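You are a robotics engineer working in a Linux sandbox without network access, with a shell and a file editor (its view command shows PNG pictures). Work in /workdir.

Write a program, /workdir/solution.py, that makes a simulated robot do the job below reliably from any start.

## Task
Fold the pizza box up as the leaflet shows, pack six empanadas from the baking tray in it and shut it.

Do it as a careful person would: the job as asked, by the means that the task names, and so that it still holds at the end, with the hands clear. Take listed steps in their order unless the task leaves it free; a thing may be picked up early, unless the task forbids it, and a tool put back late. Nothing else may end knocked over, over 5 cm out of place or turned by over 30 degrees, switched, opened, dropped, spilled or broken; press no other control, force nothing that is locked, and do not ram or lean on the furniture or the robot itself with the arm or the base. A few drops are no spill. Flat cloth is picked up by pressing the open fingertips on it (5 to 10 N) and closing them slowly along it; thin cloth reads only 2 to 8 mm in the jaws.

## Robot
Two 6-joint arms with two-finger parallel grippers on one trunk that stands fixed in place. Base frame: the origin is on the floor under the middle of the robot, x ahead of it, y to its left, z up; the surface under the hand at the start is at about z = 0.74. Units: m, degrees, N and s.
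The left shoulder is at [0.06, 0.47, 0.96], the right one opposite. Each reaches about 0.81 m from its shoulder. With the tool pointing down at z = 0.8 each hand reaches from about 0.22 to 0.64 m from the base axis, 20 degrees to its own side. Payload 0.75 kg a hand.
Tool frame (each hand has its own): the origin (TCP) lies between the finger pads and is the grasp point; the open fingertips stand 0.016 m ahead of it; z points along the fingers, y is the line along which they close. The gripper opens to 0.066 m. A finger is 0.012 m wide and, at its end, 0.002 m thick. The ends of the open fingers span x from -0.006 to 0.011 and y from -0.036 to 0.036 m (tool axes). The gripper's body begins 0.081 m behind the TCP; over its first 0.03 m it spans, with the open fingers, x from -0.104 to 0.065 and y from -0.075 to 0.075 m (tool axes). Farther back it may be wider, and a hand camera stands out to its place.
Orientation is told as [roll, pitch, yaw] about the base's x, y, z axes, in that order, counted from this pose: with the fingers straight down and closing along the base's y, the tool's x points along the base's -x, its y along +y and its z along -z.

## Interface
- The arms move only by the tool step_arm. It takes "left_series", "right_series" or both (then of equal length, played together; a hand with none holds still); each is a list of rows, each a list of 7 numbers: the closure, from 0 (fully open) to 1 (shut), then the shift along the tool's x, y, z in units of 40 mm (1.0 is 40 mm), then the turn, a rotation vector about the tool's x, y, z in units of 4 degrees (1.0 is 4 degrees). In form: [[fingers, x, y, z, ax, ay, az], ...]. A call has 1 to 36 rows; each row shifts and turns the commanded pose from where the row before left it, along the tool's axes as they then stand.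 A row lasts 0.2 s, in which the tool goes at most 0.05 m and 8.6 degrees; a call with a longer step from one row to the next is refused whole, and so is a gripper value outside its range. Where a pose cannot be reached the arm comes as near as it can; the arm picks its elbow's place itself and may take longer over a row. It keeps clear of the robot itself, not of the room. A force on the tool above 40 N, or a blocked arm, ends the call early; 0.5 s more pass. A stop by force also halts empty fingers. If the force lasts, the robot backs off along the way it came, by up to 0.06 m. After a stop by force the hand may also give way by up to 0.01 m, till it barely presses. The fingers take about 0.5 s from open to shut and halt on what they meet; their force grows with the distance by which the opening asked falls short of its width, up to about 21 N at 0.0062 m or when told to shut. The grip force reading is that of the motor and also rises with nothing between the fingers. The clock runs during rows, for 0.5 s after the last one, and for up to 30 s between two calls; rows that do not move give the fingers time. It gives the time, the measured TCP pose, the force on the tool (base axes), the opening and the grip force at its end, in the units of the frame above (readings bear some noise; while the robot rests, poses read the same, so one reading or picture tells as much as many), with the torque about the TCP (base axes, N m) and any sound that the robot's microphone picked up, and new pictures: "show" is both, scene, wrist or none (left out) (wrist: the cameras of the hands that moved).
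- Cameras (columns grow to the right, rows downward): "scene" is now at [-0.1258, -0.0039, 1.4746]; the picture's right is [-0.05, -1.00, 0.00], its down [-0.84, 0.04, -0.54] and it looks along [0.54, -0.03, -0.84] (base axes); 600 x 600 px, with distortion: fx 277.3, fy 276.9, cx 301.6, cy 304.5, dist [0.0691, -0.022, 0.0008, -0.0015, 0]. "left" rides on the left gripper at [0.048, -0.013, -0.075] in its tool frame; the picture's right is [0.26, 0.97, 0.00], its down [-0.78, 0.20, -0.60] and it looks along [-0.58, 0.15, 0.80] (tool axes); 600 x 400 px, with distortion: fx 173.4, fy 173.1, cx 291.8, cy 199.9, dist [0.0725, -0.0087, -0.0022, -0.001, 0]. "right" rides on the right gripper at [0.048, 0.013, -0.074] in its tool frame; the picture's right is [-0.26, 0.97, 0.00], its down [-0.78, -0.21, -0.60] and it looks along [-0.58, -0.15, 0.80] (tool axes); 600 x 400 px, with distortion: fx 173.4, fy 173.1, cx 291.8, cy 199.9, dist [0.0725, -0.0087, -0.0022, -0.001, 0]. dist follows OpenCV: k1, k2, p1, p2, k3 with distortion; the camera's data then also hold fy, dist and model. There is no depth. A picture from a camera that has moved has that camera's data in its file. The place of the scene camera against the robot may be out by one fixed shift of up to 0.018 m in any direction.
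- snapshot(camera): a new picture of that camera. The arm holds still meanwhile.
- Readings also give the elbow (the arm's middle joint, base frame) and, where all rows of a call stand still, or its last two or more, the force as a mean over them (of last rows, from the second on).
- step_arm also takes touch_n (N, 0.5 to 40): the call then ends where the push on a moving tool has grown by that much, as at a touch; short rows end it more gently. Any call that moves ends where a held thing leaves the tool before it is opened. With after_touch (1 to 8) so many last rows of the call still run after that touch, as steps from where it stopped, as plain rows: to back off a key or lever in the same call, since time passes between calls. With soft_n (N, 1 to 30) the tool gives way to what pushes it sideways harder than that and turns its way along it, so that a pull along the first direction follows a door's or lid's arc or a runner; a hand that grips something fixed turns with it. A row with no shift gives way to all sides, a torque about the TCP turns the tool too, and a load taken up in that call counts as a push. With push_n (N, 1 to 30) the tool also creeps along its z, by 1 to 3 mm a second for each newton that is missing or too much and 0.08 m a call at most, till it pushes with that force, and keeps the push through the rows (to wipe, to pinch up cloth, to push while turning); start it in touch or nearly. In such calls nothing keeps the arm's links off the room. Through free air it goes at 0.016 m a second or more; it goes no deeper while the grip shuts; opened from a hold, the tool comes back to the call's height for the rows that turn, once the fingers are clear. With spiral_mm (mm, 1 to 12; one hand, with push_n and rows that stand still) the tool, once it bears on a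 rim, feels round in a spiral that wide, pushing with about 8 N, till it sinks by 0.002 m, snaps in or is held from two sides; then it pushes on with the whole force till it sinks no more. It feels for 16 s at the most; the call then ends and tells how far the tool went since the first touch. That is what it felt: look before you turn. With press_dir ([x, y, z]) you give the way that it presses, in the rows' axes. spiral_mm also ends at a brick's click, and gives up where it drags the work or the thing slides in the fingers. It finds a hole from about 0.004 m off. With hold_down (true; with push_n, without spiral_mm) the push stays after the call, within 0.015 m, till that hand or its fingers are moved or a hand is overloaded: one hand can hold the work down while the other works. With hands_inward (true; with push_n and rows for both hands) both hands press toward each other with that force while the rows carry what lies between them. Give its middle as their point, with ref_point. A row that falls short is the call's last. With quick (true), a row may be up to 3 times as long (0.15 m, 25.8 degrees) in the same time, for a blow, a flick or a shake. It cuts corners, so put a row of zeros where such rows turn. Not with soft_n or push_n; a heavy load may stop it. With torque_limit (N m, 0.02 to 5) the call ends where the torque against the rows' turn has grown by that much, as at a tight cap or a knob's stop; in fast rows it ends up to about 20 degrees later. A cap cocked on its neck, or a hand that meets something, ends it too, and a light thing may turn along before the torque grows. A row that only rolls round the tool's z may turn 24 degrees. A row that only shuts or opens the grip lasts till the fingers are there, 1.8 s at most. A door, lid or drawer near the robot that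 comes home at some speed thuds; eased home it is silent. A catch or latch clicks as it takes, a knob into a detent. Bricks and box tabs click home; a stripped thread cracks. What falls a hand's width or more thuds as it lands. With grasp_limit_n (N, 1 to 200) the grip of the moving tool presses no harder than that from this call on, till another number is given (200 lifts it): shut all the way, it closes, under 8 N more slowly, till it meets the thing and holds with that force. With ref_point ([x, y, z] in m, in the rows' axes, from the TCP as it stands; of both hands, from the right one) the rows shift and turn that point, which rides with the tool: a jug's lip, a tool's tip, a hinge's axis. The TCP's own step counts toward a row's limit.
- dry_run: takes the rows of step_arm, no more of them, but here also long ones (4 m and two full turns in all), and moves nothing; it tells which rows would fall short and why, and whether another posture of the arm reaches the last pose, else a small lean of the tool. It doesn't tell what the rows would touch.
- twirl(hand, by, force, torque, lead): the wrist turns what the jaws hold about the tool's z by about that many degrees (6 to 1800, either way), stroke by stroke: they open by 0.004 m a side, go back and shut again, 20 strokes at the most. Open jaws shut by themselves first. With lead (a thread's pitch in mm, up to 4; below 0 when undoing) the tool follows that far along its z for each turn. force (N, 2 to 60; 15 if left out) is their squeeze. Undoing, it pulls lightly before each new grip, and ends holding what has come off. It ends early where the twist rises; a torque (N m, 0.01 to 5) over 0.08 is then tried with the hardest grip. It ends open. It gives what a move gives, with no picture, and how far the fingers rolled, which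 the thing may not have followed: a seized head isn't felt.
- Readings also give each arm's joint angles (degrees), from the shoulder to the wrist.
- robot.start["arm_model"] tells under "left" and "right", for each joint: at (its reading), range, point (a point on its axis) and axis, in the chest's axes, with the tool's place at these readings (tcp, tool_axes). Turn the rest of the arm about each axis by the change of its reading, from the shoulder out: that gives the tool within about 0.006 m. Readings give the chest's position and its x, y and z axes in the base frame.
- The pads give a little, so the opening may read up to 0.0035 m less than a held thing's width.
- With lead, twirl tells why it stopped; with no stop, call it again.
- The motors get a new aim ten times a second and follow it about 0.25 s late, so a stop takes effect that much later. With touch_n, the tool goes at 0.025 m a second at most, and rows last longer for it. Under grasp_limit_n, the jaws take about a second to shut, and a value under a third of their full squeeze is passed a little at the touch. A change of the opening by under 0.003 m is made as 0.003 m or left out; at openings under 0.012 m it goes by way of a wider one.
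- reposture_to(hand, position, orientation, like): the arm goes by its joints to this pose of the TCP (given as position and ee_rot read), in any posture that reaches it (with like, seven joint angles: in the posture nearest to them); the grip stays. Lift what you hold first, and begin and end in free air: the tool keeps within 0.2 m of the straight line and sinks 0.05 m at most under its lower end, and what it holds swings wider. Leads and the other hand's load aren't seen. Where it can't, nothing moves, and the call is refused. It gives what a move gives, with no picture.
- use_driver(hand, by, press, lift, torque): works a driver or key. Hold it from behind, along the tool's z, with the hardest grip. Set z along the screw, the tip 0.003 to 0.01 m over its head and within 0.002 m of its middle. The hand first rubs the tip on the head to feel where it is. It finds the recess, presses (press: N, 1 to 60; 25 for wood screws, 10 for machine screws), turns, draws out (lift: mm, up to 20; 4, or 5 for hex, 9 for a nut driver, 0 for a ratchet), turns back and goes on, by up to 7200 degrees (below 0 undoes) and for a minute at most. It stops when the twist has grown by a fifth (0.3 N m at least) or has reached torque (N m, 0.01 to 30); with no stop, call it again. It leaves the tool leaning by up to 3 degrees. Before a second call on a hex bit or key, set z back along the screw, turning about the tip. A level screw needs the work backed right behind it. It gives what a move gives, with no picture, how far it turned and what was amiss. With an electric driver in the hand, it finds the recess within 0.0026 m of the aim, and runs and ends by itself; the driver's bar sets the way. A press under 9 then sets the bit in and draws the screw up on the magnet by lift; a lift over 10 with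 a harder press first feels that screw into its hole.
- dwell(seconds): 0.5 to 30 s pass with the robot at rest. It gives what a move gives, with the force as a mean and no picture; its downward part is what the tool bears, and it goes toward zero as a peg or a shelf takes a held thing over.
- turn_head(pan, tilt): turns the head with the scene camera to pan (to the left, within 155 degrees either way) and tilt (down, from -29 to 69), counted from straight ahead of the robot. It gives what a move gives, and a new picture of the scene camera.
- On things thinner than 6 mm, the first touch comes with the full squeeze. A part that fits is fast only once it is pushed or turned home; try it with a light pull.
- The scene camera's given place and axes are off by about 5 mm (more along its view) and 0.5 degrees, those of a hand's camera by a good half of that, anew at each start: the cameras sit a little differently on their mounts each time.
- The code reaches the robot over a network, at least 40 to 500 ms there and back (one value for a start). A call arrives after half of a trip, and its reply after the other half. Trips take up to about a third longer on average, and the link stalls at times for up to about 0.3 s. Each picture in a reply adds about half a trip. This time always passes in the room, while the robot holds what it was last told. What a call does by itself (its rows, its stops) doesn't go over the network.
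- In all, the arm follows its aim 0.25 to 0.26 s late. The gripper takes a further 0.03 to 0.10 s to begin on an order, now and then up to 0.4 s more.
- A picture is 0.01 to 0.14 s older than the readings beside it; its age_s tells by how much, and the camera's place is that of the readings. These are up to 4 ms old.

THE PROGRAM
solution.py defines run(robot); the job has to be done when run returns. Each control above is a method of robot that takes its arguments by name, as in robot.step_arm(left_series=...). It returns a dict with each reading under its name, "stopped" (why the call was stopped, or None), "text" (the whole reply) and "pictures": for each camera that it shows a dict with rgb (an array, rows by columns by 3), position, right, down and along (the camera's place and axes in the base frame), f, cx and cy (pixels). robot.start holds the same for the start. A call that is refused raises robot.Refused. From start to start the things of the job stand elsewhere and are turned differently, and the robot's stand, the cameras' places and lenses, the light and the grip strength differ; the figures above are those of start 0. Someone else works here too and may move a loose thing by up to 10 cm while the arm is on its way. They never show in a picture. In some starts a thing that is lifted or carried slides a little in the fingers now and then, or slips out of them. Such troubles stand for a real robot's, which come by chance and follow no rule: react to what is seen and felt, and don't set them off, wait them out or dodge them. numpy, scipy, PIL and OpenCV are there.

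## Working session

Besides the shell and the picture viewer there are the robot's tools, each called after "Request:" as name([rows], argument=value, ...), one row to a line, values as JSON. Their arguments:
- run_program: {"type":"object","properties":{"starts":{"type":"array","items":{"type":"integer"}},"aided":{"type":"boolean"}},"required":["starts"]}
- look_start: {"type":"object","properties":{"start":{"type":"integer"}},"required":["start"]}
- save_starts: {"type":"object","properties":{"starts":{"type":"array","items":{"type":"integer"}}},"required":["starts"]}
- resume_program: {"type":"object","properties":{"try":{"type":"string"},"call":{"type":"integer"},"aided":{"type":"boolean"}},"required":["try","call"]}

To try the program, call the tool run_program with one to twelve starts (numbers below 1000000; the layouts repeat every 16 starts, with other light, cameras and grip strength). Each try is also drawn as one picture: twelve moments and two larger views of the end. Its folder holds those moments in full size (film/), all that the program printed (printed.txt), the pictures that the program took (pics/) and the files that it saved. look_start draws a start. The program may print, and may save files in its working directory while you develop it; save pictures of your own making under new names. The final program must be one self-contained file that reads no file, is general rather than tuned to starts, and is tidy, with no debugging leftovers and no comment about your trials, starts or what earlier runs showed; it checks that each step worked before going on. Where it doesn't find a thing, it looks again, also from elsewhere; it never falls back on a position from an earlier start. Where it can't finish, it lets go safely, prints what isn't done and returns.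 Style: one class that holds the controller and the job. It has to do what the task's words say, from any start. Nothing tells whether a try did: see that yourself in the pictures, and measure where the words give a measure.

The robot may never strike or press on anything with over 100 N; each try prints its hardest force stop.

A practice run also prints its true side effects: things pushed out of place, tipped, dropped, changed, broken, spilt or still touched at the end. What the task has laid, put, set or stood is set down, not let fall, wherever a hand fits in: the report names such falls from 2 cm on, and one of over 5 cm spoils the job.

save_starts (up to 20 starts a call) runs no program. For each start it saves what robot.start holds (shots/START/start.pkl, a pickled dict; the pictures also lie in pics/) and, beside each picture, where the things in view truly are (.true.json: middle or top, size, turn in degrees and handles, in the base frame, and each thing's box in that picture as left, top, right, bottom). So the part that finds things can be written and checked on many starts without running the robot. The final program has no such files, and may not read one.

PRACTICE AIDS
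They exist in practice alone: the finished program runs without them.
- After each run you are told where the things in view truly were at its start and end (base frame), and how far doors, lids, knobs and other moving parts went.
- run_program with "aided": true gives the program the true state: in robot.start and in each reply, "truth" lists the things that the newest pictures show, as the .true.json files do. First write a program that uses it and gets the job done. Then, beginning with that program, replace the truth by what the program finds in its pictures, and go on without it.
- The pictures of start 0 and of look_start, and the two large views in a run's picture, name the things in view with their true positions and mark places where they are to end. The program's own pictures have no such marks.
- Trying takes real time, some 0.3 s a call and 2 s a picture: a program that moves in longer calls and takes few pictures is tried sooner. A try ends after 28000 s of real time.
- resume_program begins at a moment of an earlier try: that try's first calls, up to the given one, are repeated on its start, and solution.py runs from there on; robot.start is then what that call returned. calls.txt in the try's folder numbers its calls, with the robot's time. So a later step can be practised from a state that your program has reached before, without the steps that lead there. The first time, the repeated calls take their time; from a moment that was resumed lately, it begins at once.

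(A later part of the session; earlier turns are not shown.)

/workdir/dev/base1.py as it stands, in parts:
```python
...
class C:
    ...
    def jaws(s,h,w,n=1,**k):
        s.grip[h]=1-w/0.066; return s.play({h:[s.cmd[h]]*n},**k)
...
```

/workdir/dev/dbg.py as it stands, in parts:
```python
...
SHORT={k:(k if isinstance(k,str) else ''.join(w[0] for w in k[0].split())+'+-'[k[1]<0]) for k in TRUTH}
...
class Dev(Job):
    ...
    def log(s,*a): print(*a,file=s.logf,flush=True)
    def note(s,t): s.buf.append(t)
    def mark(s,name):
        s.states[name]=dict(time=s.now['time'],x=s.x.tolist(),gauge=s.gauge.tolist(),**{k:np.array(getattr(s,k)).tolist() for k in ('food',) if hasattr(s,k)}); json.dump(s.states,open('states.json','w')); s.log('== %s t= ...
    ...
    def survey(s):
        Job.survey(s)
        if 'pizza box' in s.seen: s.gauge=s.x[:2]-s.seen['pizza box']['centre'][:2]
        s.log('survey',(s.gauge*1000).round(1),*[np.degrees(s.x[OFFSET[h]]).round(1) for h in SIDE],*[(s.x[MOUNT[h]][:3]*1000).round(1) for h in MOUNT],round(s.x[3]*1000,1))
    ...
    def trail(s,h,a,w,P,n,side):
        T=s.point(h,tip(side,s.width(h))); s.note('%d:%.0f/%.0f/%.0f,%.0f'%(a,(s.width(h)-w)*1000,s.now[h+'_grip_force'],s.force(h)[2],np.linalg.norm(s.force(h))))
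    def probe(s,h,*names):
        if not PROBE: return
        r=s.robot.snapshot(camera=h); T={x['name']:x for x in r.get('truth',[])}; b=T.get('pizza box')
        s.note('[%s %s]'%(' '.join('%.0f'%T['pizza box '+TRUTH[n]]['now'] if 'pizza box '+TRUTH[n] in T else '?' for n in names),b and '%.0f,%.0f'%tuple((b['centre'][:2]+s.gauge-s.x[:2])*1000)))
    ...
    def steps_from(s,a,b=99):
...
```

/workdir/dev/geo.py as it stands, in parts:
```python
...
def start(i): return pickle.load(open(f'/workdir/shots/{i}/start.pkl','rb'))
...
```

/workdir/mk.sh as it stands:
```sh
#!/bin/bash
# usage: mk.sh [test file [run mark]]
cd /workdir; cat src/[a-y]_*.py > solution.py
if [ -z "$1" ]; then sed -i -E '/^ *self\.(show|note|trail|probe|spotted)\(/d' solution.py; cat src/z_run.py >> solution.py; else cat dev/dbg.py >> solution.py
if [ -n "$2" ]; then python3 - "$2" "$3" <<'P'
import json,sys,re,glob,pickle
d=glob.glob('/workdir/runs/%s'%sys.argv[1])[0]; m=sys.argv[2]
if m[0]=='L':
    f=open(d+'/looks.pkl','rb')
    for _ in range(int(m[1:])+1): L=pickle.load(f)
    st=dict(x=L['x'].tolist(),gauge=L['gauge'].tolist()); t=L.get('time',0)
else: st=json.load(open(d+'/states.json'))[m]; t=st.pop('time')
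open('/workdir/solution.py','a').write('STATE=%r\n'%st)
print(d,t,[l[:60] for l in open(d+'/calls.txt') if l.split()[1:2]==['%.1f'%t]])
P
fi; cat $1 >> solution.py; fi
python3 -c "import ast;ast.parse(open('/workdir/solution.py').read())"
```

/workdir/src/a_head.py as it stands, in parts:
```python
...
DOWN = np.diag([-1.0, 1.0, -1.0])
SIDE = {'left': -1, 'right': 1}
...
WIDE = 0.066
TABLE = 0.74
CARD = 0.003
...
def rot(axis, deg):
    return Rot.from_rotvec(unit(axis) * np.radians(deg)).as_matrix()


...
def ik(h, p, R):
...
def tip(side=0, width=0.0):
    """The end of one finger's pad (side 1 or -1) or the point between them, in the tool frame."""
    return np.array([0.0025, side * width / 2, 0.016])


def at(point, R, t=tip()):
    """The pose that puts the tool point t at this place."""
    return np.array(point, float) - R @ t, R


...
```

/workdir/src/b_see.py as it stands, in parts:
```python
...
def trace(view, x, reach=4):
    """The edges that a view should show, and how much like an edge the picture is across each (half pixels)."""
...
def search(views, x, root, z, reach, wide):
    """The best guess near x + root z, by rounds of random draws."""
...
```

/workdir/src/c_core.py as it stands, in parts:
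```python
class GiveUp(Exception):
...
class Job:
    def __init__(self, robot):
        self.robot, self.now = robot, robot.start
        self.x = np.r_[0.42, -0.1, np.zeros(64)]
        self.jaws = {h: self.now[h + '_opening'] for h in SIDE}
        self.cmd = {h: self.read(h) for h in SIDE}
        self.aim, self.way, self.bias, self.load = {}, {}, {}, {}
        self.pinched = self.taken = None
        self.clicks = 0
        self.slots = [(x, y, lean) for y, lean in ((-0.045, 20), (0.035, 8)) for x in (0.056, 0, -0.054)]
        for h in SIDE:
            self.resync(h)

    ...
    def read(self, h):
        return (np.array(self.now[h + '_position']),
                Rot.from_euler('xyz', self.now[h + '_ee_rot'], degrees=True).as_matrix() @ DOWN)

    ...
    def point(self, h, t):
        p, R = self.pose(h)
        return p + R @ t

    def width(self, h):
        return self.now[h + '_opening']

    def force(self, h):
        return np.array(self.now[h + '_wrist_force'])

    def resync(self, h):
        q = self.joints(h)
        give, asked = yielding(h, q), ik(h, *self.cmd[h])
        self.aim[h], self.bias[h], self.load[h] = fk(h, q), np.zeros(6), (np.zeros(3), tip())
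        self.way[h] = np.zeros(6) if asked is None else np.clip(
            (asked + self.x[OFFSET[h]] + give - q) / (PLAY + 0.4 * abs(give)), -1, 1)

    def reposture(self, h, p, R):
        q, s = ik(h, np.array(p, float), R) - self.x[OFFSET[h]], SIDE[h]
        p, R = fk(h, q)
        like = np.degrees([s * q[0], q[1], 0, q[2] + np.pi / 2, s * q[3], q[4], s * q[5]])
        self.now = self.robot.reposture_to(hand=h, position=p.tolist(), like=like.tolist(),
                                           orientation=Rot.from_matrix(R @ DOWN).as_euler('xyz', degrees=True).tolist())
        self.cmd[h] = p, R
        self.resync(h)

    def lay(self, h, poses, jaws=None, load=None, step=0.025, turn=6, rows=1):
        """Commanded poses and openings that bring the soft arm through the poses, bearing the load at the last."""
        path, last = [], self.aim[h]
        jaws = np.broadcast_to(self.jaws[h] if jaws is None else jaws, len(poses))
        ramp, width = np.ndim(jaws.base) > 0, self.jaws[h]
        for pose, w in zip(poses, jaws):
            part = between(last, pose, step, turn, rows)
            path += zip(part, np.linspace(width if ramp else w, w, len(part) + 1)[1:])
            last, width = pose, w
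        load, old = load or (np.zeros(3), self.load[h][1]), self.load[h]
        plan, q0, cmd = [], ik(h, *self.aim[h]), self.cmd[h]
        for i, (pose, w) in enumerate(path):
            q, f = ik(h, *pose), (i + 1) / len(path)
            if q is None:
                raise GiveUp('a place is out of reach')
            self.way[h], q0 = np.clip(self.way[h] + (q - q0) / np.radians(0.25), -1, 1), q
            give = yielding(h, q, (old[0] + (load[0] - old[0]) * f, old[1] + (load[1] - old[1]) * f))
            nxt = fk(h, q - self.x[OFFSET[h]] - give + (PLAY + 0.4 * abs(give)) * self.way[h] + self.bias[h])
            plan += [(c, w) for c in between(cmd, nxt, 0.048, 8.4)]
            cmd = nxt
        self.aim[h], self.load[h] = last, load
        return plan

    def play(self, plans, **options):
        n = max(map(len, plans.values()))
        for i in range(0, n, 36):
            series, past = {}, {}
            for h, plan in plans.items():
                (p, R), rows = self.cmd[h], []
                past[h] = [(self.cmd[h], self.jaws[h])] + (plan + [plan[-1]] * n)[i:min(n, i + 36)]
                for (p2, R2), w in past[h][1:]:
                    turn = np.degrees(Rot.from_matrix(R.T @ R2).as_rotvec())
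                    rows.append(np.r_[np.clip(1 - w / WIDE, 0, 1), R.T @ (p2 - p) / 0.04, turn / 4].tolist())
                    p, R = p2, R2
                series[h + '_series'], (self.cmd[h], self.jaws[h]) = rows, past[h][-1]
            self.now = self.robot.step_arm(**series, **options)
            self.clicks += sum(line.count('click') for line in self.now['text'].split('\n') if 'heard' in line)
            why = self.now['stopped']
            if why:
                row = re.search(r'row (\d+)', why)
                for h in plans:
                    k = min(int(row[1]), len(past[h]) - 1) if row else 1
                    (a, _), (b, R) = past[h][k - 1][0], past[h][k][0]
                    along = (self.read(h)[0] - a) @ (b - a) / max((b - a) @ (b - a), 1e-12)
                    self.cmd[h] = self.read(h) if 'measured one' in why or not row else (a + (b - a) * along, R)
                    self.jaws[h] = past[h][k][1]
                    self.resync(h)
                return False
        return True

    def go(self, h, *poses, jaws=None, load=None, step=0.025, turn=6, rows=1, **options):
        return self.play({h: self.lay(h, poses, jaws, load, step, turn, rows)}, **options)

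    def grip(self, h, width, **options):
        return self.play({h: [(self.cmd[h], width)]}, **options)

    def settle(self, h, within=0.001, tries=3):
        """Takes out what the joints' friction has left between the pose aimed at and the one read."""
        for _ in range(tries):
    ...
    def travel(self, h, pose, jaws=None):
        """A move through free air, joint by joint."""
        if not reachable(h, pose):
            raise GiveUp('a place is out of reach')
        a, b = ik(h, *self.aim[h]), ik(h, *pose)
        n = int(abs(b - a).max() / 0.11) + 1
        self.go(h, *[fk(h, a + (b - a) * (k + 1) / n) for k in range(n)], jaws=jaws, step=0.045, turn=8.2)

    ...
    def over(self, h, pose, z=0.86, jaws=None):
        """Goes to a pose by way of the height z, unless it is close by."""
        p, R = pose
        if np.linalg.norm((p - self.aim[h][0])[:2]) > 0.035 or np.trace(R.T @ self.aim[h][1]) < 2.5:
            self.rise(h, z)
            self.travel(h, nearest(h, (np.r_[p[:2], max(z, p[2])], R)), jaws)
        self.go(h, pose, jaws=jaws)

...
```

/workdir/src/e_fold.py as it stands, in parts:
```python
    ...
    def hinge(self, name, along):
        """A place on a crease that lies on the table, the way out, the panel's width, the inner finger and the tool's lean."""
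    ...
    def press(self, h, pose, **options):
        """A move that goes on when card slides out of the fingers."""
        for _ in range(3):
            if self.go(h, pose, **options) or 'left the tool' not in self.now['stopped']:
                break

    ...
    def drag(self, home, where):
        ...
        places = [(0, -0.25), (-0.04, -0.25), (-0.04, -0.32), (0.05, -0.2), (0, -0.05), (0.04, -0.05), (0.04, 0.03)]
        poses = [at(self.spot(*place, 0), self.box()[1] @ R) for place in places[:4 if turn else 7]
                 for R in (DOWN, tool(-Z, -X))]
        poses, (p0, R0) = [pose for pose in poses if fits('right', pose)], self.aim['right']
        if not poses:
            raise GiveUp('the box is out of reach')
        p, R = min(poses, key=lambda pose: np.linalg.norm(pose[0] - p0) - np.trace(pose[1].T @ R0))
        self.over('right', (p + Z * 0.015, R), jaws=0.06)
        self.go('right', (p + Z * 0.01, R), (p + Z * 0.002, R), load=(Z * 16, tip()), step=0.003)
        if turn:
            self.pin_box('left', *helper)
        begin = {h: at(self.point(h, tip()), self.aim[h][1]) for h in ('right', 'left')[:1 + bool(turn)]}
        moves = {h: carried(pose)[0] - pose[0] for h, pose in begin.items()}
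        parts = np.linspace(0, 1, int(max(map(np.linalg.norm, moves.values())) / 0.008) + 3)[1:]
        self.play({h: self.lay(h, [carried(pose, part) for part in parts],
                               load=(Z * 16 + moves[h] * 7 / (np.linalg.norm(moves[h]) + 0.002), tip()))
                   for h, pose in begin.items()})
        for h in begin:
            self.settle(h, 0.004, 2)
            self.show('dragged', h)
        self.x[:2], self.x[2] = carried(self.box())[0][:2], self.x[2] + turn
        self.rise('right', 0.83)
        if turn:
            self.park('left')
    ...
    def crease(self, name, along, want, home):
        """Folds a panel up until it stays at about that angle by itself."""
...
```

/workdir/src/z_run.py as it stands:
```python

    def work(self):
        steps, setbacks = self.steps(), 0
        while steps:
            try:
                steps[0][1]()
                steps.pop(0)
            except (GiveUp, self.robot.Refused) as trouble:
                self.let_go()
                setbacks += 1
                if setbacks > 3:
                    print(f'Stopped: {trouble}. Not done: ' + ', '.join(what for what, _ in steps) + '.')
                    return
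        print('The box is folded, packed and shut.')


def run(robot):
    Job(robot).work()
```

```bash
cd /workdir; cp -r src bak_082; python3 - <<'E'
import re
p='src/c_core.py'; s=open(p).read()
s=s.replace("""        self.pinched = self.taken = None
""","""        self.pinched = self.taken = self.why = None
        self.adrift = set(SIDE)
""")
s=s.replace("""        self.cmd[h] = p, R
        self.resync(h)
""","""        self.cmd[h] = p, R
        self.adrift.discard(h)
        self.resync(h)
""")
a=s.index("            why = self.now['stopped']"); b=s.index("    def go(self")
s=s[:a]+"""            why = self.now['stopped']
            if why:
                row = re.search(r'row (\\d+)', why)
                for h in plans:
                    self.jaws[h] = past[h][min(int(row[1]), len(past[h]) - 1) if row else 1][1]
                self.halted(plans)
                self.why = why
                return False
        return True

    def halted(self, moved):
        \"\"\"A stop sets both arms' commands to about where they are: a hand that only pressed has to press again.\"\"\"
        pressing = {h: (self.aim[h], self.load[h]) for h in SIDE if h not in moved and self.load[h][0].any()}
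        for h in SIDE:
            self.cmd[h] = self.read(h)
            self.adrift.add(h)
            self.resync(h)
        for h, (pose, load) in pressing.items():
            self.go(h, pose, load=load, rows=2)

"""+s[b:]
s=s.replace("""            raise GiveUp('a place is out of reach')
        a, b = ik(h, *self.aim[h]), ik(h, *pose)
""","""            raise GiveUp('a place is out of reach')
        if h in self.adrift:
            self.reposture(h, *self.aim[h])
        a, b = ik(h, *self.aim[h]), ik(h, *pose)
""")
s=s.replace("""        if np.linalg.norm((p - self.aim[h][0])[:2]) > 0.035 or np.trace(R.T @ self.aim[h][1]) < 2.5:
""","""        if np.linalg.norm((p - self.aim[h][0])[:2]) > 0.035 or np.trace(R.T @ self.aim[h][1]) < 2.5 or h in self.adrift:
""")
open(p,'w').write(s)
p='src/e_fold.py'; s=open(p).read()
s=s.replace("'left the tool' not in self.now['stopped']","'left the tool' not in self.why")
open(p,'w').write(s)
E
cat > dev/t2x.py <<'E'
class T(Dev):
    def desync(s,h):
        def wob():
            p,R=s.cmd[h]; j=s.jaws[h]
            s.play({h:[((p+np.array([0.01,0.015,0.025]),R@rot([1,1,1],5)),j),((p,R),j),((p,R),j)]}); return s.read(h)
        a=wob(); p,R=s.cmd[h]
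        s.now=s.robot.reposture_to(hand=h,position=p.tolist(),orientation=Rot.from_matrix(R@DOWN).as_euler('xyz',degrees=True).tolist(),like=s.now[h+'_joint angles'][:2]+[0]+s.now[h+'_joint angles'][3:])
        b=wob(); s.resync(h)
        s.log('   desync',h,((a[0]-b[0])*1000).round(1),np.degrees(Rot.from_matrix(a[1]@b[1].T).as_rotvec()).round(1),*s.buf); s.buf=[]
    def st(s,h,P0,side,tag):
        e=(s.point(h,tip(side,s.width(h)))-P0)*1000
        r=s.robot.snapshot(camera=h); b=[x for x in r['truth'] if x['name']=='pizza box']; w=[x['now'] for x in r['truth'] if x['name'] in('pizza box left side','pizza box right side')]
        s.note('\n      %s e(%.1f %.1f %.1f) z%.1f F(%.0f %.0f %.0f) w%.0f/%.0f g%.0f box%s %s'%(tag,*e,e[2]+(P0[2]-TABLE-s.x[3])*1000,*s.force(h),s.width(h)*1000,s.jaws[h]*1000,s.now[h+'_grip_force'],((np.array(b[0]['centre'][:2])+s.gauge-s.x[:2])*1000).round() if b else '',np.round(w)))
    def bear(s,h,P,R,t,force,aside=0,**o):
        P0=P.copy(); Job.bear(s,h,P,R,t,force,aside,**o)
        if s.deep: s.st(h,P0,np.sign(t[1]),'a%.0f f%.0f'%(np.degrees(np.arccos(-R[2,2])),force))
    def bend(s,*a):
        s.deep=True; r=Job.bend(s,*a); s.deep=False; return r
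    def halted(s,moved):
        s.note('stop '+' '.join('%s F%s'%(h[0],s.force(h)) for h in SIDE)); Job.halted(s,moved)
    def away(s,h,side,lean):
        t, wide, R = tip(side, s.width(h)), tip(side, WIDE), s.aim[h][1]
        P = s.point(h, t)
        s.press(h, at(P, R, t), load=(Z * 7, t), rows=2); s.st(h,P,side,'ease')
        s.press(h, at(P, R, wide), load=(Z * 6, wide), jaws=[WIDE], step=0.004, rows=3); s.st(h,P,side,'open')
        s.press(h, at(P, lean(-1), wide), load=(Z * 8, wide), turn=4); s.st(h,P,side,'stand')
        s.pinched = P, lean(-1), wide
        s.go(h, at(P + Z * 0.07, lean(0), wide)); s.desync(h)
def run(robot):
    s=T(robot,None); s.deep=False; s.survey(); s.mark('0')
    s.travel('left',(np.array([0.36,0.3,0.95]),DOWN)); s.go('left',(np.array([0.36,0.3,1.0]),DOWN))
    s.steps_from(1,1); s.desync('left')
E
./mk.sh dev/t2x.py
```

```text
(no output)
```

Request:
run_program(starts=[52,54], aided=true)

```text
start 52: the program ran to its end; ended at 629 s after 550 calls; force stops 2, the hardest at 40 N; side effects: none; picture: runs/083_start52/film.png
truly, at the start (base frame, m): pizza box middle [0.43, -0.1, 0.741], turned -180.0 degrees; empanada middle [0.49, 0.261, 0.757], turned -78.0 degrees; pizza box inside top [0.43, -0.102, 0.743], turned -180.0 degrees; empanada middle [0.391, 0.318, 0.757], turned -68.0 degrees; empanada middle [0.434, 0.424, 0.757], turned -65.0 degrees; empanada middle [0.418, 0.236, 0.757], turned 106.0 degrees; empanada middle [0.462, 0.342, 0.757], turned 113.0 degrees; empanada middle [0.363, 0.399, 0.757], turned -76.0 degrees; pizza box right front ear middle [0.299, 0.037, 0.741], turned to -0.0 degrees (shut 90.0, open 0.0); pizza box right side middle [0.299, -0.1, 0.741],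 turned to 0.0 degrees (shut 90.0, open 0.0); pizza box front wall middle [0.43, 0.036, 0.741], turned to -0.0 degrees (shut 90.0, open 0.0); pizza box wall top middle [0.43, 0.064, 0.741], turned to 0.0 degrees (shut 90.0, open 0.0); pizza box inner wall middle [0.43, 0.091, 0.741], turned to 0.0 degrees (shut 90.0, open 0.0); baking tray middle [0.426, 0.33, 0.746], turned -161.0 degrees; pizza box right back ear middle [0.299, -0.236, 0.741], turned to 0.0 degrees (shut 90.0, open 0.0); pizza box left front ear middle [0.561, 0.037, 0.741], turned to -0.0 degrees (shut 90.0, open 0.0)
truly, at the end (base frame, m): pizza box middle [0.384, -0.174, 0.741], turned -177.0 degrees; empanada middle [0.49, 0.261, 0.757], turned -78.0 degrees; pizza box inside top [0.384, -0.176, 0.743], turned -177.0 degrees; empanada middle [0.391, 0.318, 0.757], turned -68.0 degrees; empanada middle [0.434, 0.424, 0.757], turned -65.0 degrees; empanada middle [0.418, 0.236, 0.757], turned 106.0 degrees; empanada middle [0.462, 0.342, 0.757], turned 113.0 degrees; empanada middle [0.363, 0.399, 0.757], turned -76.0 degrees; pizza box left side middle [0.491, -0.169, 0.766], turned to 87.0 degrees (shut 90.0, open 0.0); pizza box left front ear middle [0.49, -0.032, 0.766], turned to -11.8 degrees (shut 90.0, open 0.0); pizza box left back ear middle [0.504, -0.303, 0.766], turned to -12.1 degrees (shut 90.0, open 0.0); pizza box front wall middle [0.377, -0.038, 0.742], turned to 0.2 degrees (shut 90.0, open 0.0); pizza box back wall middle [0.391, -0.311, 0.741], turned to 0.0 degrees (shut 90.0, open 0.0); pizza box right side middle [0.275, -0.18, 0.766], turned to 83.7 degrees (shut 90.0, open 0.0); pizza box wall top middle [0.375, -0.011, 0.742], turned to 0.8 degrees (shut 90.0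, open 0.0); pizza box inner wall middle [0.374, 0.017, 0.742], turned to -0.1 degrees (shut 90.0, open 0.0)
truly, parts that move: pizza box right front ear turns from 90 (shut) to 0 (open) degrees: -0 at the start, -27.5 to 0.2 on the way, -10.2 at the end; pizza box right side turns from 90 (shut) to 0 (open) degrees: 0 at the start, 0 to 146.3 on the way, 83.7 at the end; pizza box front wall turns from 90 (shut) to 0 (open) degrees: -0 at the start, -0.1 to 0.8 on the way, 0.2 at the end; pizza box wall top turns from 90 (shut) to 0 (open) degrees: 0 at the start, 0 to 0.9 on the way, 0.8 at the end; pizza box inner wall turns from 90 (shut) to 0 (open) degrees: 0 at the start, -0.1 to 0 on the way, -0.1 at the end; pizza box right back ear turns from 90 (shut) to 0 (open) degrees: 0 at the start, -27.4 to 0.2 on the way, -10.4 at the end; pizza box left front ear turns from 90 (shut) to 0 (open) degrees: -0 at the start, -31 to 0.4 on the way, -11.8 at the end; pizza box lid flap turns from 90 (shut) to 0 (open) degrees: 0 at the start, 0 to 0.1 on the way, 0.1 at the end

start 54: the program ran to its end; ended at 522 s after 505 calls; force stops 1, the hardest at 40 N; side effects: none; picture: runs/083_start54/film.png
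truly, at the start (base frame, m): pizza box middle [0.43, -0.1, 0.741], turned -180.0 degrees; empanada middle [0.372, 0.327, 0.757], turned -13.0 degrees; pizza box inside top [0.43, -0.102, 0.743], turned -180.0 degrees; empanada middle [0.453, 0.299, 0.757], turned 165.0 degrees; empanada middle [0.51, 0.199, 0.757], turned 158.0 degrees; empanada middle [0.535, 0.271, 0.757], turned -26.0 degrees; empanada middle [0.347, 0.255, 0.757], turned -24.0 degrees; empanada middle [0.429, 0.227, 0.757], turned -16.0 degrees; pizza box right side middle [0.299, -0.1, 0.741], turned to 0.0 degrees (shut 90.0, open 0.0); pizza box right front ear middle [0.299, 0.037, 0.741], turned to -0.0 degrees (shut 90.0, open 0.0); pizza box front wall middle [0.43, 0.036, 0.741], turned to -0.0 degrees (shut 90.0, open 0.0); pizza box wall top middle [0.43, 0.064, 0.741], turned to 0.0 degrees (shut 90.0, open 0.0); baking tray middle [0.441, 0.263, 0.746], turned -109.0 degrees; pizza box right back ear middle [0.299, -0.236, 0.741], turned to 0.0 degrees (shut 90.0, open 0.0); pizza box inner wall middle [0.43, 0.091, 0.741], turned to 0.0 degrees (shut 90.0, open 0.0); pizza box back wall middle [0.43, -0.237, 0.741], turned to -0.0 degrees (shut 90.0, open 0.0)
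truly, at the end (base frame, m): pizza box middle [0.384, -0.178, 0.741], turned -177.0 degrees; empanada middle [0.372, 0.327, 0.757], turned -13.0 degrees; pizza box inside top [0.385, -0.18, 0.743], turned -177.0 degrees; empanada middle [0.453, 0.299, 0.757], turned 165.0 degrees; empanada middle [0.51, 0.199, 0.757], turned 158.0 degrees; empanada middle [0.535, 0.271, 0.757], turned -26.0 degrees; empanada middle [0.347, 0.255, 0.757], turned -24.0 degrees; empanada middle [0.429, 0.227, 0.757], turned -16.0 degrees; pizza box left side middle [0.493, -0.172, 0.766], turned to 85.7 degrees (shut 90.0, open 0.0); pizza box left front ear middle [0.489, -0.035, 0.766], turned to -9.4 degrees (shut 90.0, open 0.0); pizza box left back ear middle [0.505, -0.307, 0.766], turned to -9.6 degrees (shut 90.0, open 0.0); pizza box front wall middle [0.377, -0.042, 0.742], turned to 0.4 degrees (shut 90.0, open 0.0); pizza box back wall middle [0.392, -0.314, 0.742], turned to 0.0 degrees (shut 90.0, open 0.0); pizza box wall top middle [0.375, -0.014, 0.742], turned to 0.1 degrees (shut 90.0, open 0.0); pizza box right side middle [0.274, -0.184, 0.766], turned to 81.3 degrees (shut 90.0, open 0.0); pizza box inner wall middle [0.373, 0.013, 0.742], turned to 0.1 degrees (shut 90.0, open 0.0)
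truly, parts that move: pizza box right side turns from 90 (shut) to 0 (open) degrees: 0 at the start, 0 to 142.4 on the way, 81.3 at the end; pizza box right front ear turns from 90 (shut) to 0 (open) degrees: -0 at the start, -14 to 0.2 on the way, -2.5 at the end; pizza box front wall turns from 90 (shut) to 0 (open) degrees: -0 at the start, -0.1 to 0.6 on the way, 0.4 at the end; pizza box wall top turns from 90 (shut) to 0 (open) degrees: 0 at the start, -0.1 to 0.8 on the way, 0.1 at the end; pizza box right back ear turns from 90 (shut) to 0 (open) degrees: 0 at the start, -14.3 to 0.3 on the way, -2.5 at the end; pizza box inner wall turns from 90 (shut) to 0 (open) degrees: 0 at the start, -0.1 to 0.1 on the way, 0.1 at the end; pizza box back wall turns from 90 (shut) to 0 (open) degrees: -0 at the start, -0.1 to 0.2 on the way, 0 at the end; pizza box left side turns from 90 (shut) to 0 (open) degrees: 0 at the start, 0 to 148 on the way, 85.7 at the end
```

```bash
cd /workdir; for s in 54; do cut -c1-230 runs/083_start$s/log.txt | sed -e 's/  */ /g'; done; grep desync runs/083_start52/log.txt | cut -c1-80
```

```text
survey [ 0.3 -1.1] [-1.4 0.1 0.1 3.1 -1.6 -1.4] [ 0.1 -0. -0.1 -0.9 0.7 -2.9] [-2.3 -2.1 2.4] [ 2.7 3.6 -3. ] [ -6.5 5. -15.4] 0.1
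== 0 t=90.7
L0 t99 r0.73 (430 -102 -0.3) e(-0 -1 -0) 
 dragged r tip (-21 -125 3) err (-2 3 0) F (6 9 8) w60.2/60 g0
L1 t113 r0.75 (406 -178 2.6) e(0 -1 -0) 
 desync right [2.6 1.7 1.1] [ 0.1 -0.1 -0. ] d14 2:-0/19/28,31 5:-5/6/32,34 9:-5/7/33,37 13:-5/5/29,33 18:-10/0/30,33 [1 2,1] 
 ease e(-0.3 -0.2 0.2) z3.2 F(4 4 10) w54/55 g0 box[2. 1.] [1. 0.] 
 open e(1.9 0.3 0.7) z3.7 F(5 4 1) w66/66 g0 box[4. 1.] [1. 0.] 
 stand e(1.3 0.1 0.1) z3.1 F(6 6 4) w66/66 g0 box[4. 1.] [1. 0.]
L2 t138 r0.75 (410 -178 2.9) e(-1 -0 -0) s-=2[1]
 desync right [-0.3 1.7 2.2] [-0.1 -0.2 0.3] d11 2:0/16/32,37 5:-3/12/28,30 9:-3/12/28,31 13:-3/12/30,34 18:-4/15/32,35 24:-4/13/33,38 31:-4/9/31,35 38:-4/9/29,31 [48 3,0] stop l F[ 0.9 -0.3 1. ] r F[2. 1.2 2.1] >>['slip'] 
 ease e(-3.0 0.3 0.5) z4.2 F(-3 -1 1) w51/52 g0 box[5. 1.] [21. 0.] 
 open e(2.2 0.4 0.5) z4.3 F(9 6 -4) w66/66 g0 box[11. 0.] [21. 0.] 
 stand e(0.5 -1.8 -0.6) z3.2 F(6 5 -4) w66/66 g0 box[10. 0.] [21. 0.]
L3 t172 r0.71 (420 -177 1.8) e(1 0 -0) s-=20[21]
 desync right [ 0.7 -2.1 -0.9] [-0.2 0.1 0.1] 
 a0 f23 e(-0.1 -0.2 -0.3) z3.0 F(-3 -6 24) w66/66 g0 box[-1. -0.] [21. 0.] 
 a0 f23 e(-1.6 0.1 -0.1) z3.0 F(-7 -7 33) w59/55 g17 box[-2. -0.] [22. 0.] 
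 a6 f23 e(-1.5 0.3 -0.1) z2.9 F(-7 -8 28) w59/54 g13 box[-2. -0.] [30. 0.] 
 a15 f23 e(-1.6 0.4 0.2) z3.0 F(-7 -5 26) w57/53 g6 box[-2. -0.] [42. 0.] 
 a25 f23 e(-3.0 0.6 0.7) z3.4 F(-6 -5 26) w53/52 g2 box[-2. -0.] [55. 0.] 
 a35 f23 e(-6.3 0.0 1.1) z3.7 F(-6 -4 23) w47/49 g0 box[-4. -0.] [30. 0.] 
 a45 f23 e(-5.7 0.3 2.2) z3.8 F(-8 -4 24) w47/47 g0 box[-4. -0.] [30. 0.] 77:-5/0/24,26 [30 -4,-0] 
 ease e(-0.2 0.1 0.2) z4.1 F(8 3 7) w48/47 g0 box[-4. -0.] [30. 0.] 
 open e(0.9 1.3 0.3) z4.2 F(9 5 1) w65/66 g0 box[-4. -0.] [30. 0.] 
 stand e(0.8 1.4 -0.6) z3.2 F(5 5 4) w66/66 g0 box[-4. -0.] [30. 0.]
L4 t198 r0.55 (415 -178 1.8) e(-1 -1 -0) s-=34[30]
 desync right [-1.5 -0.1 -0.9] [-0.2 0.1 0.1] 
 a0 f21 e(-0.2 -0.0 -0.0) z2.9 F(5 6 16) w66/66 g0 box[1. 1.] [30. 0.] 
 a0 f21 e(-2.3 -0.5 0.2) z3.1 F(-4 -2 21) w58/56 g6 box[-1. -0.] [33. 0.] 
 a6 f21 e(-2.4 -0.5 -0.3) z2.9 F(-8 -6 29) w55/55 g2 box[-1. -0.] [44. 0.] 
 a15 f21 e(-2.3 -0.5 0.5) z3.2 F(-9 -6 29) w54/53 g0 box[-1. -0.] [55. 0.] 
 a25 f21 e(-2.7 -0.4 0.6) z3.4 F(-7 -5 26) w49/49 g0 box[-1. -0.] [71. 0.] 
 a35 f21 e(-2.7 -0.4 0.8) z3.6 F(-6 -5 25) w45/45 g0 box[-1. -0.] [84. 0.] 
 a45 f21 e(-3.5 0.0 1.0) z4.0 F(-5 -4 22) w38/40 g0 box[-1. -0.] [100. 0.] 
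 a45 f21 e(-6.5 -0.4 1.5) z4.0 F(-6 -5 24) w29/30 g0 box[-1. -0.] [109. 0.] 
 a45 f21 e(-7.3 -0.8 1.6) z4.0 F(-8 -6 25) w19/21 g0 box[-1. -0.] [121. 0.] 
 a45 f21 e(-12.4 -0.6 1.6) z3.8 F(-11 -6 25) w8/11 g0 box[-1. -0.] [129. 0.] 
 a45 f21 e(-12.0 -0.8 1.5) z3.3 F(-4 -1 25) w7/8 g0 box[-1. -0.] [135. 0.] 147:-4/0/25,26 [135 -1,-0] 
 ease e(-1.2 -0.2 0.3) z3.6 F(3 1 1) w6/8 g19 box[-2. -0.] [136. 0.] 
 open e(0.2 0.4 -0.0) z3.3 F(10 6 3) w65/66 g0 box[-0. -0.] [75. 0.] 
 stand e(-0.6 0.3 -0.4) z3.0 F(4 2 9) w65/66 g0 box[-1. -1.] [75. 0.]
L5 t234 r0.65 (412 -179 1.1) e(-1 -0 0) s-=77[75] fe-=-10[-1] be-=-10[-1]
 desync right [ 1.5 -1.8 -1.4] [-0. -0.5 -0. ] 
 a0 f20 e(0.0 0.1 0.0) z3.1 F(4 5 15) w66/65 g0 box[1. 1.] [75. 0.] 
 a0 f20 e(-4.2 -0.4 -0.2) z2.9 F(-10 -8 28) w52/53 g0 box[-3. 1.] [75. 0.] 
 a6 f20 e(-4.6 -0.4 0.1) z3.0 F(-10 -8 29) w43/42 g3 box[-3. 1.] [97. 0.] 
 a15 f20 e(-4.2 -0.3 0.2) z3.1 F(-10 -7 27) w41/40 g0 box[-3. 1.] [105. 0.] 
 a25 f20 e(-4.2 -0.2 0.4) z3.4 F(-8 -5 24) w38/38 g0 box[-3. 1.] [117. 0.] 
 a35 f20 e(-4.3 0.1 0.6) z3.5 F(-7 -4 22) w34/34 g0 box[-3. 1.] [126. 0.] 
 a45 f20 e(-4.8 0.1 1.0) z3.9 F(-8 -4 22) w27/29 g0 box[-3. 1.] [137. 0.] stop l F[0.1 0.3 0.2] r F[4.8 3. 2.9] >>['slip'] 
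 a45 f20 e(-3.3 1.3 1.8) z4.4 F(1 3 10) w21/21 g2 box[6. 1.] [138. 0.] 
 a45 f20 e(-3.3 2.0 2.7) z6.1 F(-13 -7 20) w16/14 g8 box[9. 2.] [142. 0.] 
 a45 f20 e(-3.7 2.1 0.6) z6.5 F(-3 0 10) w16/13 g6 box[9. 2.] [142. 0.] 160:-1/6/10,11 [142 9,2] 
 ease e(-0.2 0.7 2.7) z9.1 F(7 4 -2) w14/13 g2 box[14. 2.] [135. 0.] 
 open e(3.3 0.2 -1.0) z5.5 F(10 7 -6) w66/66 g0 box[23. 2.] [82. 0.] 
 stand e(-0.2 -3.9 -3.1) z3.3 F(6 6 -6) w66/66 g0 box[23. 2.] [82. 0.]
L6 t268 r0.64 (434 -178 -0.8) e(-1 -1 0) s-=82[82] fe-=-10[-2] be-=-10[-2]
L7 t274 r0.74 (434 -176 -0.9) e(-1 1 0) fe-=-9[-2] be-=-10[-2]
 dragged r tip (7 22 4) err (3 -7 0) F (-2 -10 15) w60.5/60 g1
L8 t288 r0.69 (401 -176 1.2) e(-1 1 -1) fe-=-9[-2] be-=-9[-2]
 desync right [-2.3 -0.4 -2. ] [0. 0.4 0.1] d13 2:-3/10/18,24 5:-3/9/20,27 9:-3/16/21,28 13:-4/12/23,28 18:-9/0/24,27 [0 -15,-5] 
 ease e(-0.6 0.6 0.3) z3.7 F(9 5 4) w54/54 g0 box[-15. -5.] [ 0. 82.] 
 open e(-6.1 -0.0 0.5) z3.9 F(-9 -7 8) w66/66 g0 box[-20. -6.] [ 0. 82.] 
 stand e(-5.7 -0.1 -0.3) z3.2 F(-13 -6 10) w66/66 g0 box[-20. -6.] [ 0. 82.]
L9 t312 r0.75 (380 -180 2.6) e(-1 1 -0) s+=1[0] fe-=-9[-2] be-=-9[-2]
 desync right [-3. -1.7 -2.7] [-0.5 0.5 0.1] d13 2:-3/10/18,24 5:-3/10/21,27 9:-3/15/21,28 13:-3/14/22,29 18:-9/0/24,29 [0 -10,-4] 
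 ease e(-0.5 0.1 0.3) z3.9 F(6 4 6) w53/53 g0 box[-10. -4.] [ 0. 82.] 
 open e(-3.5 -0.0 0.3) z4.0 F(-11 -7 12) w66/66 g0 box[-12. -5.] [ 0. 82.] 
 stand e(-3.2 0.2 -0.3) z3.3 F(-12 -6 11) w66/66 g0 box[-12. -5.] [ 0. 82.]
L10 t335 r0.76 (366 -184 3.2) e(-1 1 -1) s+=1[0] fe-=-8[-2] be-=-9[-2]
 desync right [0.6 1.4 0.1] [-0.1 0.3 0. ] d12 2:-2/12/19,24 5:-2/16/21,27 9:-2/15/22,27 13:-2/14/23,30 18:-10/0/22,26 [4 -7,-2] 
 ease e(0.0 0.2 0.5) z3.9 F(-3 -3 8) w52/52 g0 box[-7. -2.] [ 4. 82.] 
 open e(-1.9 0.7 0.3) z3.8 F(-12 -7 11) w66/66 g0 box[-9. -2.] [ 4. 82.] 
 stand e(-1.6 0.7 -0.4) z3.1 F(-10 -6 10) w66/66 g0 box[-9. -2.] [ 4. 82.]
L11 t359 r0.75 (356 -185 3.6) e(-1 1 -0) s+=4[4] fe-=-8[-2] be-=-8[-2]
 desync right [-0.6 -3.5 -3.4] [-0.2 0.4 0. ] d12 2:-3/10/19,25 5:-3/10/20,26 9:-3/15/21,27 13:-3/14/23,29 18:-4/12/22,29 24:-4/9/22,28 31:-4/7/20,27 38:-4/2/18,23 [51 -9,-3] 
 ease e(1.8 0.2 0.7) z4.8 F(-0 1 7) w53/52 g0 box[-9. -3.] [22. 82.] 
 open e(0.7 0.1 0.7) z4.8 F(-7 -4 5) w66/66 g0 box[-10. -4.] [22. 82.] 
 stand e(1.6 0.6 -0.8) z3.3 F(-7 -4 8) w66/66 g0 box[-10. -4.] [22. 82.]
L12 t388 r0.71 (344 -188 3.8) e(-2 1 -0) s+=22[22] fe-=-8[-2] be-=-8[-2]
 desync right [1.1 1.3 2.5] [ 0.2 0. -0.1] 
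 a0 f22 e(0.4 -0.1 -0.1) z3.0 F(-9 -8 28) w66/66 g0 box[ 2. -1.] [22. 82.] 
 a0 f22 e(1.1 0.5 0.0) z3.0 F(9 4 24) w59/56 g13 box[ 3. -0.] [24. 82.] 
 a6 f22 e(1.3 0.5 0.2) z3.3 F(9 5 18) w58/55 g9 box[ 3. -0.] [32. 82.] 
 a15 f22 e(1.0 0.4 0.6) z3.7 F(9 5 17) w56/54 g3 box[ 3. -0.] [44. 82.] 
 a25 f22 e(0.8 0.6 0.7) z3.9 F(8 6 17) w53/52 g0 box[ 3. -0.] [58. 82.] 
 a35 f22 e(1.2 0.5 0.8) z3.9 F(7 5 16) w50/50 g0 box[ 3. -0.] [71. 82.] stop l F[-0.8 0.1 -0.1] r F[-0.8 0. 1.9] >>['slip'] 
 a45 f22 e(-0.8 -0.8 1.2) z3.9 F(-1 4 18) w48/47 g3 box[-0. -2.] [80. 82.] 80:-3/3/18,18 [80 -0,-2] 
 ease e(0.4 -0.3 1.5) z5.3 F(2 2 -1) w47/47 g0 box[-12. -5.] [60. 82.] 
 open e(-0.9 0.1 0.9) z4.7 F(-4 -3 -1) w66/66 g0 box[-14. -5.] [43. 82.] 
 stand e(-1.2 1.3 1.9) z5.7 F(-11 -6 2) w66/66 g0 box[-14. -5.] [43. 82.]
L13 t418 r0.60 (330 -193 5.5) e(-1 1 -1) s+=47[43] fe-=-8[-2] be-=-8[-2]
 hold l tip (4 150 4) err (1 -1 -0) F (-7 9 19) w0.0/0 g26
 dragged r tip (95 -201 4) err (-1 -1 -0) F (9 1 0) w57.4/60 g1 stop l F[ 3.2 -1.8 0.4] r F[ 8. 3.2 -1.6]
 dragged l tip (95 164 4) err (4 5 0) F (2 -11 8) w0.0/0 g26
L14 t454 r0.65 (392 -173 1.8) e(-1 0 -0) s+=47[42] fe-=-8[-2] be-=-8[-2]
 desync right [ 0. 4.2 -1. ] [ 0.2 0.3 -0.3] 
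 a0 f20 e(0.1 -0.1 -0.2) z3.1 F(-5 -2 23) w66/66 g0 box[ 1. -0.] [42. 81.] 
 a0 f20 e(1.7 0.0 -0.1) z2.9 F(2 1 18) w60/59 g2 box[ 2. -0.] [44. 81.] 
 a6 f20 e(1.7 -0.2 0.4) z3.4 F(8 5 16) w57/56 g0 box[ 2. -0.] [55. 81.] 
 a15 f20 e(1.4 -0.2 0.4) z3.6 F(8 5 16) w51/50 g0 box[ 2. -0.] [71. 81.] 
 a25 f20 e(1.5 -0.1 0.6) z4.1 F(6 5 15) w39/39 g0 box[ 2. -0.] [94. 81.] 
 a35 f20 e(4.6 -0.6 0.6) z4.3 F(9 6 12) w21/21 g0 box[ 1. -0.] [117. 81.] 
 a45 f20 e(8.6 -1.9 0.5) z4.3 F(10 6 20) w16/18 g0 box[-0. -1.] [126. 81.] 
 a45 f20 e(8.7 -2.7 1.2) z4.3 F(7 3 21) w11/12 g0 box[-1. -1.] [134. 81.] 146:-4/0/21,23 [134 -1,-1] 
 ease e(2.8 0.6 0.6) z4.9 F(-5 -4 9) w12/12 g1 box[-1. -1.] [128. 81.] 
 open e(1.9 0.9 0.5) z4.8 F(-4 -2 4) w65/66 g0 box[-1. -1.] [73. 81.] 
 stand e(2.2 1.0 -0.9) z3.4 F(-8 -4 6) w65/66 g0 box[-1. -1.] [72. 81.]
L15 t486 r0.59 (390 -174 1.9) e(-1 1 -0) s+=73[72] fe+=-10[-1] fe-=-7[-2] be+=-10[-1] be-=-7[-2]
 desync right [-1. -2.1 -2. ] [ 0. 0.5 -0.3] 
 a0 f20 e(0.2 -0.1 -0.2) z3.0 F(6 5 20) w66/66 g0 box[ 1. -1.] [72. 81.] 
 a0 f20 e(0.2 0.1 0.0) z3.1 F(7 5 17) w61/61 g0 box[ 1. -1.] [72. 81.] 
 a6 f20 e(1.6 0.1 0.3) z3.4 F(10 6 16) w47/46 g6 box[ 2. -1.] [96. 81.] 
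 a15 f20 e(1.4 -0.1 0.3) z3.6 F(8 5 16) w45/44 g3 box[ 2. -1.] [107. 81.] 
 a25 f20 e(1.1 0.1 0.5) z3.9 F(7 5 15) w42/41 g1 box[ 2. -1.] [116. 81.] 
 a35 f20 e(1.5 0.0 0.4) z4.1 F(7 4 13) w36/37 g0 box[ 2. -1.] [128. 81.] 
 a45 f20 e(1.7 -0.0 0.8) z4.1 F(2 2 25) w31/32 g0 box[ 2. -1.] [136. 81.] 
 a45 f20 e(4.4 -0.4 1.8) z4.8 F(6 5 22) w24/23 g8 box[ 2. -1.] [143. 81.] 
 a45 f20 e(7.0 -0.5 2.8) z6.8 F(8 5 22) w18/16 g9 box[ 2. -1.] [147. 81.] 
 a45 f20 e(3.4 -2.3 0.0) z6.7 F(8 4 12) w18/15 g7 box[-3. -4.] [148. 81.] 160:-0/7/12,15 [148 -3,-4] 
 ease e(1.6 0.1 1.2) z7.9 F(1 2 6) w17/15 g4 box[-3. -4.] [146. 81.] 
 open e(-0.4 0.1 -2.0) z4.7 F(-4 -4 3) w65/66 g0 box[-3. -4.] [86. 81.] 
 stand e(-1.4 -0.4 -3.3) z3.4 F(-8 -6 5) w66/66 g0 box[-4. -5.] [86. 81.]
L16 t518 r0.67 (384 -178 2.9) e(-1 1 -0) s+=85[86] fe-=-7[-2] be-=-7[-2]
 
== 1 t=517.8
 
 desync left [-0.9 1.5 -1.7] [-0.1 -0.3 -0.1]
   desync right [2.  4.  1.9] [ 0.6 -0.7  0.1] d16 2:0/11/29,32 5:-0/23/30,33 9:
   desync right [-0.9  1.2  0.9] [-0.2  0.1  0.2] 
   desync right [ 1.2 -2.1  0.2] [-0.3  0.2  0.1] 
   desync right [1.2 3.2 1.5] [ 0.5 -0.6 -0. ] 
   desync right [ 0.3 -0.2 -0.7] [ 0.1 -0.2 -0.1] d15 2:-0/11/18,26 5:-4/7/18,26
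   desync right [-2.  -0.6 -3.2] [-0.3  0.3 -0.2] d16 2:-0/11/17,25 5:-4/6/19,27
   desync right [1.3 0.9 2. ] [ 0.  -0.1  0.1] d15 2:-0/13/18,24 5:-5/5/19,24 9:
   desync right [ 0.   0.1 -0.8] [0.3 0.1 0.3] d14 2:-1/12/17,23 5:-1/12/18,26 9
   desync right [4.3 3.  7.3] [ 0.3 -0.8 -0.1] d16 2:-1/12/18,23 5:-1/11/20,26 s
   desync right [ 0.5  1.2 -0.8] [-0.2 -0.1  0.2] d15 2:-0/11/18,25 5:-3/9/18,22
   desync right [1.7 1.9 2. ] [ 0.2 -0.4 -0.1] 
   desync right [-1.1 -1.4  0.8] [-0.4  0.4 -0.1] 
   desync right [ 2.  -1.4  0.2] [-0.3 -0.1  0.2] 
   desync left [-0.1 -0.7 -0.7] [ 0.3  0.2 -0.3]
```

```bash
cd /workdir; cat > dev/t2x.py <<'E'
class T(Dev):
    def lift(self, h, name, along):
        V=self.variant=(self.variant+1)%3
        K, n, length, side, lean = self.hinge(name, along)
        inner, outer, E, level, force = tip(side, WIDE), tip(-side, WIDE), K + n * (length + 0.004), -2.3, 22
        self.go(h, at(E + Z * 0.01, lean(-7), outer), jaws=WIDE)
        self.settle(h, tries=2)
        self.go(h, at(E - Z * 0.001, lean(-7), outer), load=(Z * 3, outer), step=0.004)
        E = np.r_[E[:2], self.point(h, outer)[2]] - n * 0.007
        self.go(h, at(E, lean(-7), outer), load=(Z * 2, outer), step=0.003)
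        P = E - n * WIDE + Z * CARD
        self.go(h, at(P, lean(level - 0.3), inner), load=(Z * 10, inner * [1, 0.3, 1]), turn=1.5)
        P = self.point(h, inner)
        self.bear(h, P, lean(level), inner, force, rows=2)
        for k in range(4):
            w = self.width(h) - 0.002
            self.bear(h, P, lean(level), tip(side, w), force, n * 6, jaws=w - 0.004, rows=2)
            force = min(38, force + np.clip(32 - np.linalg.norm(self.force(h)), -4, 6))
            if self.width(h) > w - 0.002:
                break
        d, reached = max(self.width(h) - length, 0.004), 0
        self.note('V%d %s d%.0f f%.0f'% (V,SHORT[name],d * 1000,force))
        width = lambda a: d * np.cos(np.radians(a)) + np.sqrt(length ** 2 - (d * np.sin(np.radians(a))) ** 2)
        if V==0:
            for a, squeeze in ((2, 6), (5, 7), (9, 8), (13, 8), (18, 8), (24, 8), (31, 7), (38, 6)):
                w = width(a)
                P -= n * 0.001
                self.bear(h, P, lean(level + a), tip(side, w), force, n * 7, jaws=w - squeeze / 1000, turn=2, rows=2)
                self.trail(h, a, w, P, n, side)
                if self.width(h) < w - squeeze / 1000 + 0.001:
                    break
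                reached, force = a, min(38, force + np.clip(35 - np.linalg.norm(self.force(h)), -2, 2))
        else:
            sq=0.008 if V==1 else 0.012
            self.bear(h, P, lean(level + 1), tip(side, width(1)), force, n * 7, jaws=width(1) - 0.007, rows=2)
            self.trail(h, 1, width(1), P, n, side)
            force += np.clip(33 - np.linalg.norm(self.force(h)), -3, 2)
            self.load[h] = (Z*force+n*7, tip(side,width(1)))
            A=np.r_[3,6,9,13,17,21,26,31,38]
            self.go(h, *[at(P-n*a*0.0002, lean(level+a), tip(side,width(a))) for a in A], jaws=[width(a)-sq for a in A], load=(Z*force+n*7,tip(side,width(38))), turn=8, **({} if V==1 else dict(grasp_limit_n=17)))
            self.trail(h, 38, width(38), P, n, side); reached=38 if self.width(h)>width(38)-sq+0.001 else 15
            if V==2: self.grip(h,self.width(h),grasp_limit_n=200)
        self.probe(h, name)
        self.away(h, side, lean)
        return reached * 1.25
    def bend(s,*a): raise StopIteration
def run(robot):
    s=T(robot,None); s.survey(); s.mark('0'); s.variant=int(abs(robot.start['right_position'][0])*1e4)%3
    for a in ((('side', -1), 0, 11, (0.412, -0.175)),(('side', 1), 0, 11, (0.4, -0.175)),('top', -0.02, 11, (0.37, -0.18)),(('wing', -1), -0.27, 11, (0.395, -0.05)),(('wing', 1), -0.25, 11, (0.385, -0.04)),('flap', 0, 11, (0.365, -0.04))):
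        try: s.crease(*a)
        except (GiveUp,StopIteration) as e: s.log('GIVEUP',e)
    s.log(*s.buf)
E
python3 - <<'E'
p='/workdir/src/e_fold.py'; s=open(p).read()
s=s.replace("""        self.go('right', (p + Z * 0.01, R), (p + Z * 0.002, R), load=(Z * 16, tip()), step=0.003)
""","""        self.go('right', (p + Z * 0.002, R), load=(Z * 6, tip()), step=0.005)
        self.go('right', at(self.point('right', tip()), R), load=(Z * 13, tip()), rows=2)
""").replace("load=(Z * 16 + moves[h] * 7 /","load=(Z * 13 + moves[h] * 5 /")
open(p,'w').write(s)
E
./mk.sh dev/t2x.py
```

```text
(no output)
```

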